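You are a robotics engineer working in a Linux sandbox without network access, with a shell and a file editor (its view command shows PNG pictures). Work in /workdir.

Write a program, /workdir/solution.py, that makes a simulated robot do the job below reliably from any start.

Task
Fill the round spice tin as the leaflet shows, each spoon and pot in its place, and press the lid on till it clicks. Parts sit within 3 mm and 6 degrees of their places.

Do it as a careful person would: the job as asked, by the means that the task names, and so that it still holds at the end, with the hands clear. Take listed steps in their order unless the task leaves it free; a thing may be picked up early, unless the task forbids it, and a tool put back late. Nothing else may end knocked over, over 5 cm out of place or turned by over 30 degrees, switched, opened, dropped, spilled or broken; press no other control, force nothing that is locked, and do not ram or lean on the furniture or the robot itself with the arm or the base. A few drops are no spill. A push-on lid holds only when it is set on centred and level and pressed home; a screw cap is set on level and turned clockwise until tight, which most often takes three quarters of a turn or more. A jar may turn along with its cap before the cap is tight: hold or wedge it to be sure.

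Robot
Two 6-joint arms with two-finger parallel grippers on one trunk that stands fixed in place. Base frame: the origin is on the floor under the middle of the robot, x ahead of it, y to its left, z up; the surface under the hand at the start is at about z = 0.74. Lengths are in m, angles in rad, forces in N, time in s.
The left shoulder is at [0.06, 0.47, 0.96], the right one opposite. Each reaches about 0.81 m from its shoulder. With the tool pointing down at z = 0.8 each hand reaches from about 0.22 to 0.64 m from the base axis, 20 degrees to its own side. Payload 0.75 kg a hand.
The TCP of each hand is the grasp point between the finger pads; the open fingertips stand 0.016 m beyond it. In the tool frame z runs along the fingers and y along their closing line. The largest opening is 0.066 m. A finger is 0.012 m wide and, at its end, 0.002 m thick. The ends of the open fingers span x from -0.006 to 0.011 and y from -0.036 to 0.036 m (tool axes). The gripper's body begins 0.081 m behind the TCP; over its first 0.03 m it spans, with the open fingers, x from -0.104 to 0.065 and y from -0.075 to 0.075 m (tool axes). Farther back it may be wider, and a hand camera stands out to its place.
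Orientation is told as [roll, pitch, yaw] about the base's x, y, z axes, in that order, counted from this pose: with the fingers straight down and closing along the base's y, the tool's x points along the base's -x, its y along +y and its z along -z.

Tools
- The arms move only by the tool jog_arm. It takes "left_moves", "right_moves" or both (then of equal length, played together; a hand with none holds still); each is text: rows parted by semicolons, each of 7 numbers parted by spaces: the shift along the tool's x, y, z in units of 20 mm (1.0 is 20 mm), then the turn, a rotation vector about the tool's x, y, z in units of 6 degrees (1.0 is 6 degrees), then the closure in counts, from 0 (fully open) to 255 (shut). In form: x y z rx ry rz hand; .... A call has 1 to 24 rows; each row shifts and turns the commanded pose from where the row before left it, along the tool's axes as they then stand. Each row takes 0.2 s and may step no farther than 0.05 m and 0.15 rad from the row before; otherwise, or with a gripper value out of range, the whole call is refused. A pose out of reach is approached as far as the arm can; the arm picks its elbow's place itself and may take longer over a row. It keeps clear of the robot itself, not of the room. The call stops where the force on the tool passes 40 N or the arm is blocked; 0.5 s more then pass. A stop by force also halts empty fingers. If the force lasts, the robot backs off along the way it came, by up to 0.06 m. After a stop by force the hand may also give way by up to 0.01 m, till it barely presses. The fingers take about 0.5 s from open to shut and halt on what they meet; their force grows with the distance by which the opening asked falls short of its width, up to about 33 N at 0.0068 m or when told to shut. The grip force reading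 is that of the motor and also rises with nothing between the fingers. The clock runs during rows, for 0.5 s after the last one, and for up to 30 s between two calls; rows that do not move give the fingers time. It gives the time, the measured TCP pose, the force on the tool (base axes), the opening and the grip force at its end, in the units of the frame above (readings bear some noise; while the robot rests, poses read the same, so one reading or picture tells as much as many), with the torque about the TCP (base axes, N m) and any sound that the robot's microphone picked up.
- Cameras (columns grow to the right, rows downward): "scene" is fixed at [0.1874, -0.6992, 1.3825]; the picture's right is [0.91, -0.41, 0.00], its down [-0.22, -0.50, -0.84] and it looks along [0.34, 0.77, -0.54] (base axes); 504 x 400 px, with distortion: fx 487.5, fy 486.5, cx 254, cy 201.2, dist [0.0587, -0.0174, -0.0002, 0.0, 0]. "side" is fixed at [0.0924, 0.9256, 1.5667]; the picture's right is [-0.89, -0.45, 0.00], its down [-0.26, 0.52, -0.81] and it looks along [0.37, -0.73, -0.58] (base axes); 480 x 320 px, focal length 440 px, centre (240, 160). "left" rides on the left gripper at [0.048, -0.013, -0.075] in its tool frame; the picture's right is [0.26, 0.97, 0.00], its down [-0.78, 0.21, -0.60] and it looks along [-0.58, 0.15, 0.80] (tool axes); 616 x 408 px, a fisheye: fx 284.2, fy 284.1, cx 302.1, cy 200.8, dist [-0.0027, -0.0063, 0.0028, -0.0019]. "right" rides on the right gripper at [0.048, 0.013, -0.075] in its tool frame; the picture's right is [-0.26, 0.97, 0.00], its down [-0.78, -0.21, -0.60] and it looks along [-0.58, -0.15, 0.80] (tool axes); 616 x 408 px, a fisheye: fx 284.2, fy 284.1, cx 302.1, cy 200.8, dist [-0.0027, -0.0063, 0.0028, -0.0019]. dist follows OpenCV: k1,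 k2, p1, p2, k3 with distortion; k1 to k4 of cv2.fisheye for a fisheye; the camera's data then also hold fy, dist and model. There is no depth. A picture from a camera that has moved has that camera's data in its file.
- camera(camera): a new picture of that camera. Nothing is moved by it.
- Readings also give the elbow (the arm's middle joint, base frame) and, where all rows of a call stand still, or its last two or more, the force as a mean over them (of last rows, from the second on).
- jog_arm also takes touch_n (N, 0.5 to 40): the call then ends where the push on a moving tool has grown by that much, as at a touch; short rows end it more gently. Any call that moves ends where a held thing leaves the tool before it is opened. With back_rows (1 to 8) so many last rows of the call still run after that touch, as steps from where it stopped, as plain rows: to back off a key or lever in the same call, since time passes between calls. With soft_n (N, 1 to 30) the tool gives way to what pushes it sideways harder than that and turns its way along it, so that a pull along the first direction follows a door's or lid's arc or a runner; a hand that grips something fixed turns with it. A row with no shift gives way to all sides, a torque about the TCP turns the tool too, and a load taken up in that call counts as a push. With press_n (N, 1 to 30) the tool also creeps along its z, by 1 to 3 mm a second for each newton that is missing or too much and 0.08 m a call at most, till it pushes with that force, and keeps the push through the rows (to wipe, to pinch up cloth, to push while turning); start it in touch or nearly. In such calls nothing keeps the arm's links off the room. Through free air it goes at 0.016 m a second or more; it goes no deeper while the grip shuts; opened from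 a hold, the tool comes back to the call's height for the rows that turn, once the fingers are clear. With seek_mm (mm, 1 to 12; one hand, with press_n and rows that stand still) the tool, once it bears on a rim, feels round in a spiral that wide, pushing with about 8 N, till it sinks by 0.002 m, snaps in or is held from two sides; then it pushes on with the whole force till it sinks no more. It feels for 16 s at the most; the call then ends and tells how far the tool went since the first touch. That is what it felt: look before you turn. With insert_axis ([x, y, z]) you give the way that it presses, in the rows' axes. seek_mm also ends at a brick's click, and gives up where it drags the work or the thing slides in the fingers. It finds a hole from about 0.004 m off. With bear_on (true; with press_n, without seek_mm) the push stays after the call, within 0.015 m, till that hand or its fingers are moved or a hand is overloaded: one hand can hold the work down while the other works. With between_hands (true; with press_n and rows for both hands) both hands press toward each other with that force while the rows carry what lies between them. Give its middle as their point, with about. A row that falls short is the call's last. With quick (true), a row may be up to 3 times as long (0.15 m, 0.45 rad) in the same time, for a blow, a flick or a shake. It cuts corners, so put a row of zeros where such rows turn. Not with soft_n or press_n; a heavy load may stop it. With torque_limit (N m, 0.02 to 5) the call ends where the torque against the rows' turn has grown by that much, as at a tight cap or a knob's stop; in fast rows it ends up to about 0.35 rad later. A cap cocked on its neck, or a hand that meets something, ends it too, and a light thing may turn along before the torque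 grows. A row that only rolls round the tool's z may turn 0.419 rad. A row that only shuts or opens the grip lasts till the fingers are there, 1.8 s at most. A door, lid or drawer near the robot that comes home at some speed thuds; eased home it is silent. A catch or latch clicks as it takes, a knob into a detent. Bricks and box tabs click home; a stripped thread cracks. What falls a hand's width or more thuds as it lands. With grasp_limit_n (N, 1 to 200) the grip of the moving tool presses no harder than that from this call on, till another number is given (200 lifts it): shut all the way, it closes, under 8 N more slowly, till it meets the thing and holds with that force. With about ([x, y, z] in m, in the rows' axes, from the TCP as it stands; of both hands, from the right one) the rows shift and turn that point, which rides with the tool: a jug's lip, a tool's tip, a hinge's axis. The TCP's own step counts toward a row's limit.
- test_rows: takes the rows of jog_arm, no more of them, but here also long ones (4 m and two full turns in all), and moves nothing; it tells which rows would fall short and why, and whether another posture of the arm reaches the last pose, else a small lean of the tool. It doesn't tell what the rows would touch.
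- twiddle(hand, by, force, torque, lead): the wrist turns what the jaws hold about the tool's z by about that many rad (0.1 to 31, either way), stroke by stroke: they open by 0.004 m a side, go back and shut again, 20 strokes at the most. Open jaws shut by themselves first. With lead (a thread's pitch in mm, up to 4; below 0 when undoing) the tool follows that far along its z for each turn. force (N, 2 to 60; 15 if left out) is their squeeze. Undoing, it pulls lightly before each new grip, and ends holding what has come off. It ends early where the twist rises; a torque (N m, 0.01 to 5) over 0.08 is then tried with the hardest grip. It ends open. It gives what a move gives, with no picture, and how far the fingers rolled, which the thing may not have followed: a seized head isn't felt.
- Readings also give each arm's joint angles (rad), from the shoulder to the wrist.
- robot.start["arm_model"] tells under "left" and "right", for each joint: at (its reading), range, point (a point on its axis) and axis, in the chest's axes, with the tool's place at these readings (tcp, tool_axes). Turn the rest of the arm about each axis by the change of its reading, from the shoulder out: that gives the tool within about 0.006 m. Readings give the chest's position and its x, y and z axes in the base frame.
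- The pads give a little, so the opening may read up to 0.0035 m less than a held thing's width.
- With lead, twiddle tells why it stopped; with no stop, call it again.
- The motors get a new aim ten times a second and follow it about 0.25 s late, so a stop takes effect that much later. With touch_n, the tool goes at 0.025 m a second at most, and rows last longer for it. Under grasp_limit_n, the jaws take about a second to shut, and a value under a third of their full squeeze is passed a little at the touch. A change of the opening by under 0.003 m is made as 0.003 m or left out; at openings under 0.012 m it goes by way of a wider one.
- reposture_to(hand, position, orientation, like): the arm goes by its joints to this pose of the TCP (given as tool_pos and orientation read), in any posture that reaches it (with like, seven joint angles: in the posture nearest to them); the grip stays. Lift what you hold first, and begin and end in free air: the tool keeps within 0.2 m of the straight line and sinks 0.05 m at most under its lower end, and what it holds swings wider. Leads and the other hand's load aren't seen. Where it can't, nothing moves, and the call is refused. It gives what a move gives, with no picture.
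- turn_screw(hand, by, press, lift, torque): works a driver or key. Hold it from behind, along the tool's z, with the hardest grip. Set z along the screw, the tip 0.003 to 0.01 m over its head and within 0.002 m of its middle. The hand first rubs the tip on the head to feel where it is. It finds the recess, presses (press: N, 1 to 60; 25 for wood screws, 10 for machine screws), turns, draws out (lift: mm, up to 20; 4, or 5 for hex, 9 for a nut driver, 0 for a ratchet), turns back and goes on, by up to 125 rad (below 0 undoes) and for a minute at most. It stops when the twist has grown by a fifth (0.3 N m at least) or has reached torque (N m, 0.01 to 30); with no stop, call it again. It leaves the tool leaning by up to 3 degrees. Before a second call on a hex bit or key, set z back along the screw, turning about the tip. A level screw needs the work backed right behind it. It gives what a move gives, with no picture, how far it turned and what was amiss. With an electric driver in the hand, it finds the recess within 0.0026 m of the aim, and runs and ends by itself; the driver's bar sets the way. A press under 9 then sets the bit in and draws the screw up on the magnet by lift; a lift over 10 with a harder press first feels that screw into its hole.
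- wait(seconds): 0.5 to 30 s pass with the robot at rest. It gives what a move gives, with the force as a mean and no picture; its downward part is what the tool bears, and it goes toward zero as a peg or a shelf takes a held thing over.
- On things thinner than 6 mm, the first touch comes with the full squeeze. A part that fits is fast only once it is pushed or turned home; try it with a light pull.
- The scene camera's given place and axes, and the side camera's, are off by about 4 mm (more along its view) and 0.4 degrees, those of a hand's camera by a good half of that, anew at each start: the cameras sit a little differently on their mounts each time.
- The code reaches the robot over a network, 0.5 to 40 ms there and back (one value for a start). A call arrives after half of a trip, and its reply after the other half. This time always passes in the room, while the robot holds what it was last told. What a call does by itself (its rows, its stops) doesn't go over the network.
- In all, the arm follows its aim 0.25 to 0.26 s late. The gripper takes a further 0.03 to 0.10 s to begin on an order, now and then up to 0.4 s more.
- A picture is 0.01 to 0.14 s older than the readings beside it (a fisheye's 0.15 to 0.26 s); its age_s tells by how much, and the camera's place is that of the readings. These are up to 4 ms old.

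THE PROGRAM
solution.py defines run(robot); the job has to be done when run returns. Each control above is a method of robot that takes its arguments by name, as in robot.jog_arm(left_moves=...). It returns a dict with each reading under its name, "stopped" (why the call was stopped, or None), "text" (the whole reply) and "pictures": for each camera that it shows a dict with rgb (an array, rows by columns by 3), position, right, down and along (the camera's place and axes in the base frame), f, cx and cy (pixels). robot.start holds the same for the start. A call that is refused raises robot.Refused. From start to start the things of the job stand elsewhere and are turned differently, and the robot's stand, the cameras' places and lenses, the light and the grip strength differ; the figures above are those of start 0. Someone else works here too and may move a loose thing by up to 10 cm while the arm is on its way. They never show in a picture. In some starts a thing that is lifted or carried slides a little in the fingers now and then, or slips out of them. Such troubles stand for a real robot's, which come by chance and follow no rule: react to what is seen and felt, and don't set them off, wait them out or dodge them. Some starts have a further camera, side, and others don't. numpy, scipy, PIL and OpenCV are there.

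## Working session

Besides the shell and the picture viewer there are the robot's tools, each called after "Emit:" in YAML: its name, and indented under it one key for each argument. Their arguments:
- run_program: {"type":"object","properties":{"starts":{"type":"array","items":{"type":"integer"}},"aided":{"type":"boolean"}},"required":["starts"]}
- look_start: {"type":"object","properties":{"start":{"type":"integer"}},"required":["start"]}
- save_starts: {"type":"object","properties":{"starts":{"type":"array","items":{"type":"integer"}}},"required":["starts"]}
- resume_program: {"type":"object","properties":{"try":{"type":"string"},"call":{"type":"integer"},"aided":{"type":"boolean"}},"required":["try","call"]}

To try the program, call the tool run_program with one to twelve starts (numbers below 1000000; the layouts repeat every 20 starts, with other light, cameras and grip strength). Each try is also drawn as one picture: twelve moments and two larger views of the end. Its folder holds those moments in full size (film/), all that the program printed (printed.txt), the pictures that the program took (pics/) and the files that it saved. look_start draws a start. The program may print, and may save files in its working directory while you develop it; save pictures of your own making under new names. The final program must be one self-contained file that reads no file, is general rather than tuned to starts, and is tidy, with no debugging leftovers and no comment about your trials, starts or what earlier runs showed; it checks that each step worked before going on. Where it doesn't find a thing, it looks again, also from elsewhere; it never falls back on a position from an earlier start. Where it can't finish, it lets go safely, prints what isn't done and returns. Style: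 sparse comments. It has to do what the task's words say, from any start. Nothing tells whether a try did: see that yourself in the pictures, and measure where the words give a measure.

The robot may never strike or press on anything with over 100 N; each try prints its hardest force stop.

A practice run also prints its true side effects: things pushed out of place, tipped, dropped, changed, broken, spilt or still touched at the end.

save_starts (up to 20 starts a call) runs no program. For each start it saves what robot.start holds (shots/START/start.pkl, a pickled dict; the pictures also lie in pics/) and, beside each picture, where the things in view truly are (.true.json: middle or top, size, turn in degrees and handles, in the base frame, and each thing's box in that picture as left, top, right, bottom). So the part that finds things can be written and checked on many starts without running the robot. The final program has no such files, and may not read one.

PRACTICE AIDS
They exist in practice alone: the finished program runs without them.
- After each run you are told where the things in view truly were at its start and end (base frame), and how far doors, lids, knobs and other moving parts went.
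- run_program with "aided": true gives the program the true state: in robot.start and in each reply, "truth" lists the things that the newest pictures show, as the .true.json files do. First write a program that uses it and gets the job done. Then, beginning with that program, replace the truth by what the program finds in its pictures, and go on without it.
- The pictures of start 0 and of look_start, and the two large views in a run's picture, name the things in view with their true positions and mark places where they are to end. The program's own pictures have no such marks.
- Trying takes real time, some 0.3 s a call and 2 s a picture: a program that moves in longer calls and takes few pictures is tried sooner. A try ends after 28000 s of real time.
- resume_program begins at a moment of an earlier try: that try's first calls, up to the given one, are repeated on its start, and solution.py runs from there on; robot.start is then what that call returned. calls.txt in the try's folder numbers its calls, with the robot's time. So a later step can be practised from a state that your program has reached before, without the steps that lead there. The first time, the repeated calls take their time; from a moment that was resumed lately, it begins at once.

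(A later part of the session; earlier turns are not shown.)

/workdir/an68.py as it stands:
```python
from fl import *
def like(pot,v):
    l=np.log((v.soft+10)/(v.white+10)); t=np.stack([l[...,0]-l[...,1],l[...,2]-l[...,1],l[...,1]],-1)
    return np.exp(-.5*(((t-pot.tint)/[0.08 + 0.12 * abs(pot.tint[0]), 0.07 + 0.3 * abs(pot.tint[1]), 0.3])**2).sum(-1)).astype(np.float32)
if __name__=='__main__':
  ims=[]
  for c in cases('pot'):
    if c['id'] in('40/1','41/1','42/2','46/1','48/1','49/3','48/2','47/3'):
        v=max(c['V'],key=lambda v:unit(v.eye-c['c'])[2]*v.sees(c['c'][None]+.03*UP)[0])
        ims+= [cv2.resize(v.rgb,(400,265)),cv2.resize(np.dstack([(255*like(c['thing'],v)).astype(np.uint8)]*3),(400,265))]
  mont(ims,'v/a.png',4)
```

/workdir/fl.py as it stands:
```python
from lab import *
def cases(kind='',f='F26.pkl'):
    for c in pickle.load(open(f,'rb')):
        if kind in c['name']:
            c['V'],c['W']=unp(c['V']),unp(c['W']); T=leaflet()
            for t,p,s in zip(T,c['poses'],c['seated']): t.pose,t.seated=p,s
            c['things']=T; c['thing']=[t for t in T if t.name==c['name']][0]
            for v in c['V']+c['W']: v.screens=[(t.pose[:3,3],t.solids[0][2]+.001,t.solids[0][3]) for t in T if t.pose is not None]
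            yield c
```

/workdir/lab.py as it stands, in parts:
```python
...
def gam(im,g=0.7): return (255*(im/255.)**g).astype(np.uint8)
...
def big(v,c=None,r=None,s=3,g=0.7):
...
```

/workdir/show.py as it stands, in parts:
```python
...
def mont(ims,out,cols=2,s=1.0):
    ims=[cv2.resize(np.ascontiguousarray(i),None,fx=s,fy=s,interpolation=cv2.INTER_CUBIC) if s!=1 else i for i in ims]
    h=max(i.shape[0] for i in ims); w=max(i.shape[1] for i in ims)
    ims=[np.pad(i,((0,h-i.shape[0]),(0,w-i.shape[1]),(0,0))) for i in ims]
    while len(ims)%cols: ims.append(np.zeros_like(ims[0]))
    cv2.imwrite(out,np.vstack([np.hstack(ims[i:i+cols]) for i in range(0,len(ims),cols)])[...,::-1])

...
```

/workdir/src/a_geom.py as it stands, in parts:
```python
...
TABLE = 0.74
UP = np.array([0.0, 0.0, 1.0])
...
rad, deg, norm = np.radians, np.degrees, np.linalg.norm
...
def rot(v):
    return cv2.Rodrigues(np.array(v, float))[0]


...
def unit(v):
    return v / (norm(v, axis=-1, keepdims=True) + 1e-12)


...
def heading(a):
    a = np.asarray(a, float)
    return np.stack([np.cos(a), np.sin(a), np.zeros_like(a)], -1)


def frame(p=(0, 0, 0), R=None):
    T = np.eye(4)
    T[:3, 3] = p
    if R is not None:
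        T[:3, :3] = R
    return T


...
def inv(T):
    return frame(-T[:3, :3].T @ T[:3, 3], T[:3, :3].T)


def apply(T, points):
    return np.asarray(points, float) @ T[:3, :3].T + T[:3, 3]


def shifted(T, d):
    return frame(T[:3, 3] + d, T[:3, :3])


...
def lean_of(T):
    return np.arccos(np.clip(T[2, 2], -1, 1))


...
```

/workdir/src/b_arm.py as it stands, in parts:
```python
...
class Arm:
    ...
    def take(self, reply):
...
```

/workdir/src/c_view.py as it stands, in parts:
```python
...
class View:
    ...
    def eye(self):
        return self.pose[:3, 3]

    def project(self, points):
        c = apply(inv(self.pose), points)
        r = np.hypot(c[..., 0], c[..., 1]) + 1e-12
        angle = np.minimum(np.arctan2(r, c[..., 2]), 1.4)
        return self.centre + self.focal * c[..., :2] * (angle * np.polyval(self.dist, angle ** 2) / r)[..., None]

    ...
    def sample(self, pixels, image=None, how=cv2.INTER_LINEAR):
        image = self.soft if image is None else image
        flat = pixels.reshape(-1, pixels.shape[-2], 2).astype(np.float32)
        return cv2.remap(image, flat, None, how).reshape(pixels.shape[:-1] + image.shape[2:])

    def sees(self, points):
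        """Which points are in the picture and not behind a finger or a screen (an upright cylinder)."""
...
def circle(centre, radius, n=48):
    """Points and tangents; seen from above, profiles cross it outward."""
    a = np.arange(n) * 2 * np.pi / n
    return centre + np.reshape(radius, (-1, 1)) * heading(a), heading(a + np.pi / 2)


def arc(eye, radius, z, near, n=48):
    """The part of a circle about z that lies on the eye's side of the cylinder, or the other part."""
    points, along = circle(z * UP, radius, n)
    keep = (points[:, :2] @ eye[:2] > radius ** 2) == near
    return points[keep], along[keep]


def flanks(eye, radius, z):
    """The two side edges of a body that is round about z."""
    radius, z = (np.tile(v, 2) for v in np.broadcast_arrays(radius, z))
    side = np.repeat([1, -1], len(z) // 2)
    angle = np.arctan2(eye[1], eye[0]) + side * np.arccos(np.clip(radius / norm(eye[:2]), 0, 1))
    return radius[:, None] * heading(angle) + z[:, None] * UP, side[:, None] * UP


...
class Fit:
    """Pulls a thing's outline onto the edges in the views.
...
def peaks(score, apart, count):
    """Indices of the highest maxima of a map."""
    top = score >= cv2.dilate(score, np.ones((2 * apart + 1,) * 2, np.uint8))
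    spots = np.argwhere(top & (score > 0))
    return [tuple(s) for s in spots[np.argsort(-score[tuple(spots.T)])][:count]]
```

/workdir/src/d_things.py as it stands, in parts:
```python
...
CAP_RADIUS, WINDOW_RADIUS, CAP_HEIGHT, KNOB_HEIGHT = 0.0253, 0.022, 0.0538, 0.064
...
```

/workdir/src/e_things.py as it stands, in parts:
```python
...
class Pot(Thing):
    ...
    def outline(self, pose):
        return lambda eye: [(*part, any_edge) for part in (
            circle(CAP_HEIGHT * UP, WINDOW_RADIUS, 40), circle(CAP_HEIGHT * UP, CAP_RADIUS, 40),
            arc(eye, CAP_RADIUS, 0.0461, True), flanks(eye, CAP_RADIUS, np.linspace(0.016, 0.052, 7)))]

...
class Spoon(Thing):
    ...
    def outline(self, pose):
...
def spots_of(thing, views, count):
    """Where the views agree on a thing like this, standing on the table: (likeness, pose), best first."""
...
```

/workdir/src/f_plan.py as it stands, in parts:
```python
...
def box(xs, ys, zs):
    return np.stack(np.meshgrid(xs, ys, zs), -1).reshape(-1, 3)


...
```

View /workdir/v/a.png

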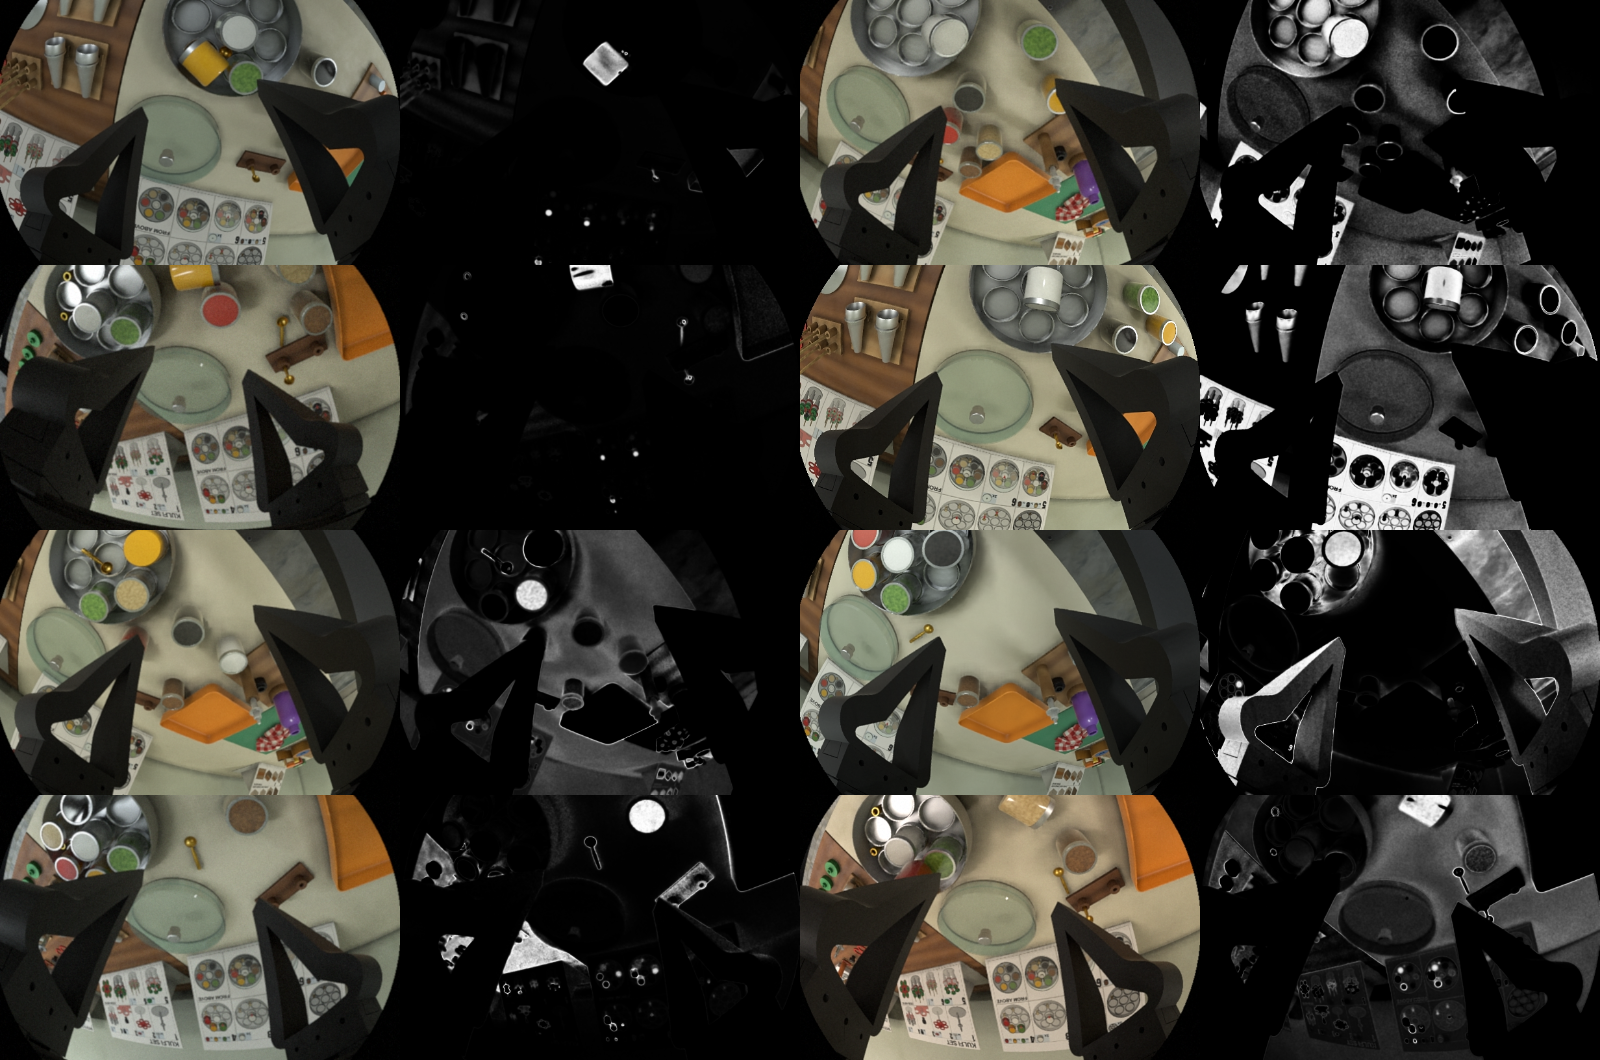

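```bash
cd /workdir && cat > an69.py <<'E'
from an68 import *
import time
def gen_outline(eye):
    over = eye[2] > CAP_HEIGHT
    parts = [arc(eye, CAP_RADIUS, CAP_HEIGHT, True, 40), arc(eye, CAP_RADIUS, 0.0461, True, 40), arc(eye, 0.0248, 0.001, eye[2] > 0, 40), flanks(eye, CAP_RADIUS, np.linspace(0.004, 0.052, 12))]
    parts += [arc(eye, CAP_RADIUS, CAP_HEIGHT, False, 40), circle(CAP_HEIGHT * UP, WINDOW_RADIUS, 40)] * int(over)
    return [(*[np.vstack(p) for p in zip(*parts)], any_edge)]
def spots(th,views,count=6):
    P=np.stack(np.meshgrid(np.arange(.2,.8,.004),np.arange(-.4,.4,.004),TABLE+np.arange(.026,.09,.012),indexing='ij'),-1); tot=w=0
    for v in views:
        L=cv2.GaussianBlur(like(th,v),(0,0),7); Q=P.reshape(len(P),-1,3)
        seen=v.sees(Q)&(unit(v.eye-Q)[...,2]>.6)
        tot=tot+seen*np.log(v.sample(v.project(Q),L)+.03); w=w+seen
    S=np.exp((tot-1.5)/(w+.5)).reshape(P.shape[:3])
    return [(S[s].max(),P[s][S[s].argmax()]) for s in peaks(S.max(-1),5,count)]
def turns(step=rad(12)):
    return [rot(a*UP)@rot([0,l,0]) for l in np.arange(0,np.pi+.01,step) for a in np.linspace(0,2*np.pi,1+int(2*np.pi*np.sin(l)/step),endpoint=False)]
def edgemaps(v):
    c=np.log(v.soft+12); s=np.gradient(c,axis=1)+1j*np.gradient(c,axis=0)
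    f=(s**2).mean(-1)/((np.abs(s)**2).mean(-1)+.025**2)
    return np.array([cv2.GaussianBlur(cv2.dilate((-f*np.exp(-2j*np.pi*k/8)).real.clip(0).astype(np.float32),np.ones((3,3),np.uint8)),(0,0),.8) for k in range(8)])
def sweep(views,outline,mid,spot,TU):
    s=np.arange(-4,5)*.003; C=spot+box(s,s,np.arange(-2,3)*.004); tot=np.zeros((len(TU),len(C))); w=np.zeros((len(TU),1))
    for v in views:
        E=edgemaps(v); sh=(v.project(C)-v.project(spot)).round().astype(int)@[1,E.shape[2]]
        for i,R in enumerate(TU):
            T=frame(spot,R)@frame(-mid); p,al,_=outline(apply(inv(T),v.eye))[0]; p=apply(T,p); al=al@R.T; seen=v.sees(p); p,al=p[seen],al[seen]
            at=v.project(p); t=v.project(p+1e-4*al)-at; k=np.round(np.arctan2(t[:,1],t[:,0])*8/np.pi).astype(int)%8
            idx=np.ravel_multi_index((k,*at.round().astype(int).T[::-1]),E.shape,'clip')
            tot[i]+=E.take(idx[:,None]+sh,mode='clip').sum(0); w[i]+=len(p)
    S=tot/(w+30); return [(S[i].max(),frame(C[S[i].argmax()],TU[i])@frame(-mid)) for i in np.argsort(-S.max(1))[:8]]
if __name__=='__main__':
  np.set_printoptions(precision=0); TU=turns(); print(len(TU)); mid=.027*UP
  for c in cases('pot'):
    if len(sys.argv)>1 and c['id'] not in sys.argv: continue
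    t0=time.time(); th=c['thing']; sp=spots(th,c['V']); out=[]
    for s,p in sp:
        if s<.35*sp[0][0]: break
        V=sorted(c['V'],key=lambda v:norm(v.eye-p)+1-v.sees(p+circle(0*UP,.025,12)[0]).mean())[:4]
        H=sweep(V,gen_outline,mid,p,TU)
        f=max((Fit(V,gen_outline,T,[.004]*3+[.15]*3,(5,3,2,2),mid) for _,T in H),key=lambda f:f.merit)
        out.append((f.merit*s**.5,'c%.2f sw%.2f m%.2f sh%.2f d%s lean %d'%(s,H[0][0],f.merit,f.share,1e3*(apply(f.pose,mid)-c['c']),deg(lean_of(f.pose)))))
    out.sort(key=lambda o:-o[0])
    print(c['id'],c['name'][:5],c['tilt'],'%ds'%(time.time()-t0),' | '.join(o[1] for o in out[:2]))
E
python3 an69.py
```

```text
294
40/1 turme 107 3s c0.54 sw0.70 m0.52 sh0.63 d[0. 0. 0.] lean 107
40/2 chill 107 2s c0.66 sw0.70 m0.44 sh0.57 d[-0. -1. -0.] lean 108
40/3 coria 0 7s c0.77 sw0.51 m0.25 sh0.31 d[-9. -9. 18.] lean 110 | c0.32 sw0.62 m0.37 sh0.41 d[   9. -402.    2.] lean 140
41/1 salt  34 8s c0.59 sw0.77 m0.38 sh0.50 d[ 1.  2. -0.] lean 147 | c0.44 sw0.52 m0.39 sh0.44 d[428. -62.  -4.] lean 150
42/1 carda 0 3s c0.66 sw0.68 m0.31 sh0.40 d[-2.  2.  6.] lean 4
42/2 turme 90 2s c0.56 sw0.68 m0.39 sh0.51 d[-2.  1.  0.] lean 90
42/3 chill 0 2s c0.54 sw0.59 m0.25 sh0.31 d[-13.  -4.  25.] lean 131
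45/1 carda 0 2s c0.67 sw0.70 m0.33 sh0.44 d[ 1. -1.  2.] lean 2
45/2 turme 72 2s c0.64 sw0.69 m0.36 sh0.47 d[ 0.  0. -0.] lean 71
45/3 chill 0 2s c0.54 sw0.59 m0.22 sh0.28 d[-3. -7. 12.] lean 170
46/1 salt  72 8s c0.45 sw0.60 m0.46 sh0.60 d[394. -48.  -3.] lean 145 | c0.35 sw0.63 m0.43 sh0.52 d[398. 196.  -2.] lean 146
46/2 carda 0 2s c0.51 sw0.60 m0.24 sh0.31 d[ 9.  5. 30.] lean 147
46/3 turme 63 2s c0.58 sw0.77 m0.40 sh0.49 d[ 0. -0. -1.] lean 62
47/1 turme 180 4s c0.39 sw0.65 m0.27 sh0.32 d[-3. -1. 21.] lean 156 | c0.14 sw0.64 m0.31 sh0.38 d[  96. -263.  -20.] lean 114
47/2 chill 0 2s c0.53 sw0.57 m0.22 sh0.27 d[-9.  5. 16.] lean 124
47/3 coria 0 7s c0.71 sw0.69 m0.35 sh0.46 d[-1. -0.  4.] lean 178 | c0.36 sw0.64 m0.38 sh0.44 d[  38. -285.   -1.] lean 141
48/1 peppe 0 8s c0.34 sw0.63 m0.57 sh0.60 d[-110.   84.   46.] lean 97 | c0.54 sw0.66 m0.30 sh0.38 d[-8.  4. 43.] lean 154
48/2 cumin 0 8s c0.72 sw0.61 m0.24 sh0.32 d[-9. -4. 19.] lean 123 | c0.55 sw0.53 m0.26 sh0.33 d[-105.  140.  -10.] lean 135
49/1 turme 0 3s c0.53 sw0.78 m0.42 sh0.55 d[ 1. -2. -1.] lean 1
49/2 chill 0 2s c0.52 sw0.67 m0.24 sh0.35 d[ 4. -0. -4.] lean 5
49/3 coria 90 7s c0.78 sw0.59 m0.47 sh0.57 d[ 2. -0. -0.] lean 90 | c0.36 sw0.63 m0.32 sh0.39 d[ 119. -411.  -15.] lean 114
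```

```bash
cd /workdir && cat > an70.py <<'E'
from an69 import *
def tintlike(th,rgb,white):
    l=np.log((rgb+10)/(white+10)); t=np.stack([l[...,0]-l[...,1],l[...,2]-l[...,1],l[...,1]],-1)
    return np.exp(-.5*(((t-th.tint)/[0.08 + 0.12 * abs(th.tint[0]), 0.07 + 0.3 * abs(th.tint[1]), 0.3])**2).sum(-1))
def colour(th,v,T):
    eye=apply(inv(T),v.eye); a=np.arctan2(eye[1],eye[0])+np.linspace(-.7,.7,7); side=CAP_RADIUS*heading(a)
    steep=abs(unit(eye-.027*UP)[2]); end=circle((eye[2]>.027)*.054*UP,.012,12)[0]
    body=np.vstack([side+z*UP for z in (.008,.02,.04)]*int(steep<.8)+[end]*int(steep>.4))
    cap=np.vstack([side+.05*UP]*int(steep<.8)+[circle(.054*UP,.0237,16)[0]]*int(steep>.4 and eye[2]>.027)+[np.zeros((0,3))])
    def m(p):
        p=apply(T,p)
        return tintlike(th,v.sample(v.project(p)),v.white)[v.sees(p)] if len(p) else np.zeros(0)
    return m(body),m(cap)
def sweep(views,outline,mid,spot,TU,lifts):
    s=np.arange(-5,6)*.003; C=box(s,s,lifts); tot=np.zeros((len(TU),len(C))); w=np.zeros((len(TU),1))
    P=[frame(np.r_[spot[:2],TABLE+.027*abs(R[2,2])+CAP_RADIUS*np.sin(lean_of(R))],R)@frame(-mid) for R in TU]
    for v in views:
        E=edgemaps(v); sh=(v.project(C+spot)-v.project(spot)).round().astype(int)@[1,E.shape[2]]
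        for i,T in enumerate(P):
            p,al,_=outline(apply(inv(T),v.eye))[0]; p=apply(T,p); al=al@T[:3,:3].T; seen=v.sees(p); p,al=p[seen],al[seen]
            at=v.project(p); t=v.project(p+1e-4*al)-at; k=np.round(np.arctan2(t[:,1],t[:,0])*8/np.pi).astype(int)%8
            idx=np.ravel_multi_index((k,*at.round().astype(int).T[::-1]),E.shape,'clip')
            tot[i]+=E.take(idx[:,None]+sh,mode='clip').sum(0); w[i]+=len(p)
    S=tot/(w+30); return [(S[i].max(),shifted(P[i],C[S[i].argmax()])) for i in np.argsort(-S.max(1))[:12]]
def judge(th,V,T):
    f=Fit(V,gen_outline,T,[.004]*3+[.15]*3,(5,3,2),.027*UP)
    F=[Fit([v],gen_outline,f.pose,[.001]*3+[.02]*3,(3,2),.027*UP) for v in V]
    m=sum(g.merit*g.seen for g in F)/(30+sum(g.seen for g in F))
    b,c=[np.concatenate(x) for x in zip(*[colour(th,v,g.pose) for v,g in zip(V,F)])]
    b,c=b.sum()/(len(b)+2),(c.sum()+.5)/(len(c)+2)
    return m+.4*b-.3*c,m,b,c,f.pose
if __name__=='__main__':
  np.set_printoptions(precision=0); TU=turns(); mid=.027*UP
  for c in cases('pot'):
    if len(sys.argv)>1 and c['id'] not in sys.argv: continue
    t0=time.time(); th=c['thing']; sp=spots(th,c['V'],10); out=[]
    sp=[s for s in sp if s[1][0]<.66 and abs(s[1][1])<.3][:5]
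    for s,p in sp:
        if s<.4*sp[0][0]: break
        V=sorted(c['V'],key=lambda v:norm(v.eye-p)+1-v.sees(p+circle(0*UP,.025,12)[0]).mean())[:4]
        H=sweep(V,gen_outline,mid,p,TU,[0,.004,.008,.012,.016,.056])
        out.append(max((judge(th,V,T) for _,T in H),key=lambda o:o[0]))
    out.sort(key=lambda o:-o[0]); p=apply(out[0][4],mid)
    H=sweep(c['W'],gen_outline,mid,p,TU,[0,.004,.008,.012,.016,.056]); N=sorted((judge(th,c['W'],T) for _,T in H),key=lambda o:-o[0])
    N=[N[0]]+[n for n in N if n[4][:3,2]@N[0][4][:3,2]<.8][:1]
    fm=lambda o:'%.2f m%.2f b%.2f c%.2f d%d l%d'%(*o[:4],1e3*norm(apply(o[4],mid)-c['c']),deg(lean_of(o[4])))
    print(c['id'],c['name'][:5],c['tilt'],'%ds'%(time.time()-t0),' | '.join(map(fm,out[:2])),' || ',' | '.join(map(fm,N)))
E
python3 an70.py
```

```text
40/1 turme 107 4s 0.73 m0.50 b0.60 c0.02 d0 l107  ||  0.69 m0.44 b0.62 c0.02 d0 l107 | 0.58 m0.37 b0.60 c0.09 d5 l77
40/2 chill 107 4s 0.72 m0.46 b0.67 c0.02 d0 l108  ||  0.68 m0.49 b0.51 c0.02 d2 l109 | 0.40 m0.22 b0.48 c0.06 d3 l165
40/3 coria 0 6s 0.82 m0.50 b0.93 c0.18 d0 l1 | 0.32 m0.30 b0.22 c0.22 d147 l53  ||  0.87 m0.60 b0.74 c0.08 d1 l0 | 0.74 m0.52 b0.73 c0.25 d1 l179
41/1 salt  34 7s 0.60 m0.44 b0.69 c0.39 d1 l33 | 0.39 m0.34 b0.28 c0.20 d283 l90  ||  0.71 m0.50 b0.82 c0.39 d1 l33 | 0.40 m0.32 b0.73 c0.72 d2 l147
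42/1 carda 0 4s 0.68 m0.37 b0.79 c0.04 d1 l3  ||  0.75 m0.46 b0.77 c0.02 d0 l0 | 0.60 m0.37 b0.77 c0.25 d1 l174
42/2 turme 90 4s 0.58 m0.40 b0.48 c0.02 d1 l91  ||  0.50 m0.34 b0.44 c0.03 d1 l97 | 0.27 m0.27 b0.32 c0.43 d2 l92
42/3 chill 0 3s 0.52 m0.35 b0.42 c0.01 d1 l0  ||  0.52 m0.41 b0.28 c0.01 d1 l0 | 0.34 m0.23 b0.29 c0.03 d2 l179
45/1 carda 0 4s 0.69 m0.46 b0.59 c0.03 d0 l0  ||  0.90 m0.57 b0.86 c0.02 d0 l0 | 0.71 m0.45 b0.86 c0.25 d1 l179
45/2 turme 72 3s 0.72 m0.47 b0.66 c0.02 d0 l71  ||  0.69 m0.46 b0.57 c0.01 d0 l71 | 0.47 m0.42 b0.46 c0.44 d1 l108
45/3 chill 0 3s 0.62 m0.42 b0.50 c0.01 d2 l0  ||  0.65 m0.52 b0.33 c0.01 d1 l0 | 0.44 m0.29 b0.41 c0.06 d2 l172
46/1 salt  72 6s 0.72 m0.53 b0.84 c0.48 d1 l72 | 0.36 m0.33 b0.23 c0.23 d155 l119  ||  0.72 m0.49 b0.88 c0.43 d1 l73 | 0.69 m0.36 b0.87 c0.06 d5 l113
46/2 carda 0 3s 0.74 m0.50 b0.61 c0.02 d1 l0  ||  0.83 m0.59 b0.59 c0.02 d1 l1 | 0.62 m0.46 b0.60 c0.25 d0 l178
46/3 turme 63 3s 0.72 m0.46 b0.65 c0.02 d1 l63  ||  0.71 m0.49 b0.55 c0.01 d1 l63 | 0.52 m0.33 b0.54 c0.08 d2 l120
47/1 turme 180 4s 0.52 m0.40 b0.34 c0.06 d2 l177  ||  0.47 m0.39 b0.23 c0.06 d1 l176 | 0.29 m0.31 b0.20 c0.36 d2 l6
47/2 chill 0 3s 0.62 m0.41 b0.51 c0.01 d2 l0  ||  0.61 m0.47 b0.37 c0.01 d1 l0 | 0.53 m0.36 b0.46 c0.06 d2 l177
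47/3 coria 0 7s 0.77 m0.46 b0.85 c0.11 d1 l1 | 0.33 m0.24 b0.31 c0.12 d215 l58  ||  0.77 m0.46 b0.86 c0.10 d0 l0 | 0.69 m0.42 b0.86 c0.25 d2 l177
48/1 peppe 0 9s 0.62 m0.42 b0.58 c0.11 d1 l0 | 0.39 m0.30 b0.27 c0.05 d82 l35  ||  0.86 m0.56 b0.79 c0.06 d1 l0 | 0.60 m0.36 b0.79 c0.25 d3 l178
48/2 cumin 0 9s 0.68 m0.39 b0.76 c0.04 d1 l1 | 0.46 m0.31 b0.58 c0.30 d158 l135  ||  0.66 m0.44 b0.55 c0.02 d2 l0 | 0.40 m0.25 b0.55 c0.25 d2 l175
49/1 turme 0 4s 0.60 m0.41 b0.48 c0.02 d2 l1  ||  0.77 m0.47 b0.76 c0.01 d1 l0 | 0.64 m0.41 b0.76 c0.25 d1 l179
49/2 chill 0 4s 0.36 m0.15 b0.72 c0.25 d11 l155  ||  0.21 m0.22 b0.11 c0.17 d59 l164 | 0.20 m0.20 b0.10 c0.14 d54 l21
49/3 coria 90 8s 0.68 m0.43 b0.72 c0.13 d1 l90 | 0.35 m0.27 b0.30 c0.15 d163 l59  ||  0.80 m0.52 b0.79 c0.11 d0 l92 | 0.56 m0.26 b0.88 c0.17 d2 l100
```

```bash
cd /workdir && cat > an71.py <<'E'
from fl import *
ims=[]
for c in cases('lid'):
    v=c['W'][-1]; im=gam(v.rgb.copy(),.8); cv2.putText(im,'%s %d'%(c['id'],c['tilt']),(5,20),0,.7,(255,255,0),2); ims.append(cv2.resize(im,(400,265)))
    th=c['thing']; th.least_likeness=0.1
    for v in c['V']: v.screens=[]
    print(c['id'],c['c'],[(round(s+.1,2),(1e3*(T[:2,3]-c['c'][:2])).round()) for s,T in spots_of(th,c['V'],4)])
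for c in cases('spoon'):
    v=min(c['V'],key=lambda v:norm(v.eye-c['c'])+1-v.sees(c['c']+circle(0*UP,.025,12)[0]).mean()); im,d=big(v,v.project(c['c']),(66,44),3); cv2.putText(im,'%s %d'%(c['id'],c['tilt']),(5,20),0,.7,(255,255,0),2); ims.append(cv2.resize(im,(400,265)))
mont(ims,'v/a.png',4)
E
python3 an71.py
```

```text
40/4 [ 0.32 -0.33  0.75] [(np.float32(0.81), array([106., 211.])), (np.float32(0.63), array([162., 220.])), (np.float32(0.58), array([260., 601.])), (np.float32(0.57), array([261., 628.]))]
42/4 [ 0.56 -0.11  0.8 ] [(np.float32(0.98), array([-164.,   -8.])), (np.float32(0.58), array([-1., -0.])), (np.float32(0.53), array([ 17., 442.])), (np.float32(0.44), array([-192.,  412.]))]
45/4 [ 0.62 -0.14  0.77] [(np.float32(1.3), array([-3., -3.])), (np.float32(0.93), array([-231.,    5.])), (np.float32(0.59), array([-37., 434.])), (np.float32(0.56), array([-67., 431.]))]
46/4 [ 0.51 -0.1   0.8 ] [(np.float32(0.82), array([-105.,   -8.])), (np.float32(0.56), array([-2., -2.])), (np.float32(0.54), array([ 72., 405.])), (np.float32(0.53), array([ 43., 404.]))]
47/4 [ 0.5  -0.12  0.8 ] [(np.float32(0.8), array([-99.,  10.])), (np.float32(0.57), array([ 75., 447.])), (np.float32(0.53), array([-4.,  4.])), (np.float32(0.46), array([-27., -27.]))]
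48/3 [ 0.44 -0.12  0.81] [(np.float32(0.68), array([-50.,   3.])), (np.float32(0.56), array([-7., 10.])), (np.float32(0.54), array([140., 421.])), (np.float32(0.52), array([-66., 417.]))]
49/4 [ 0.52 -0.11  0.8 ] [(np.float32(0.79), array([-104.,   -7.])), (np.float32(0.61), array([ 62., 401.])), (np.float32(0.57), array([-4., -1.])), (np.float32(0.54), array([ 32., 399.]))]
```

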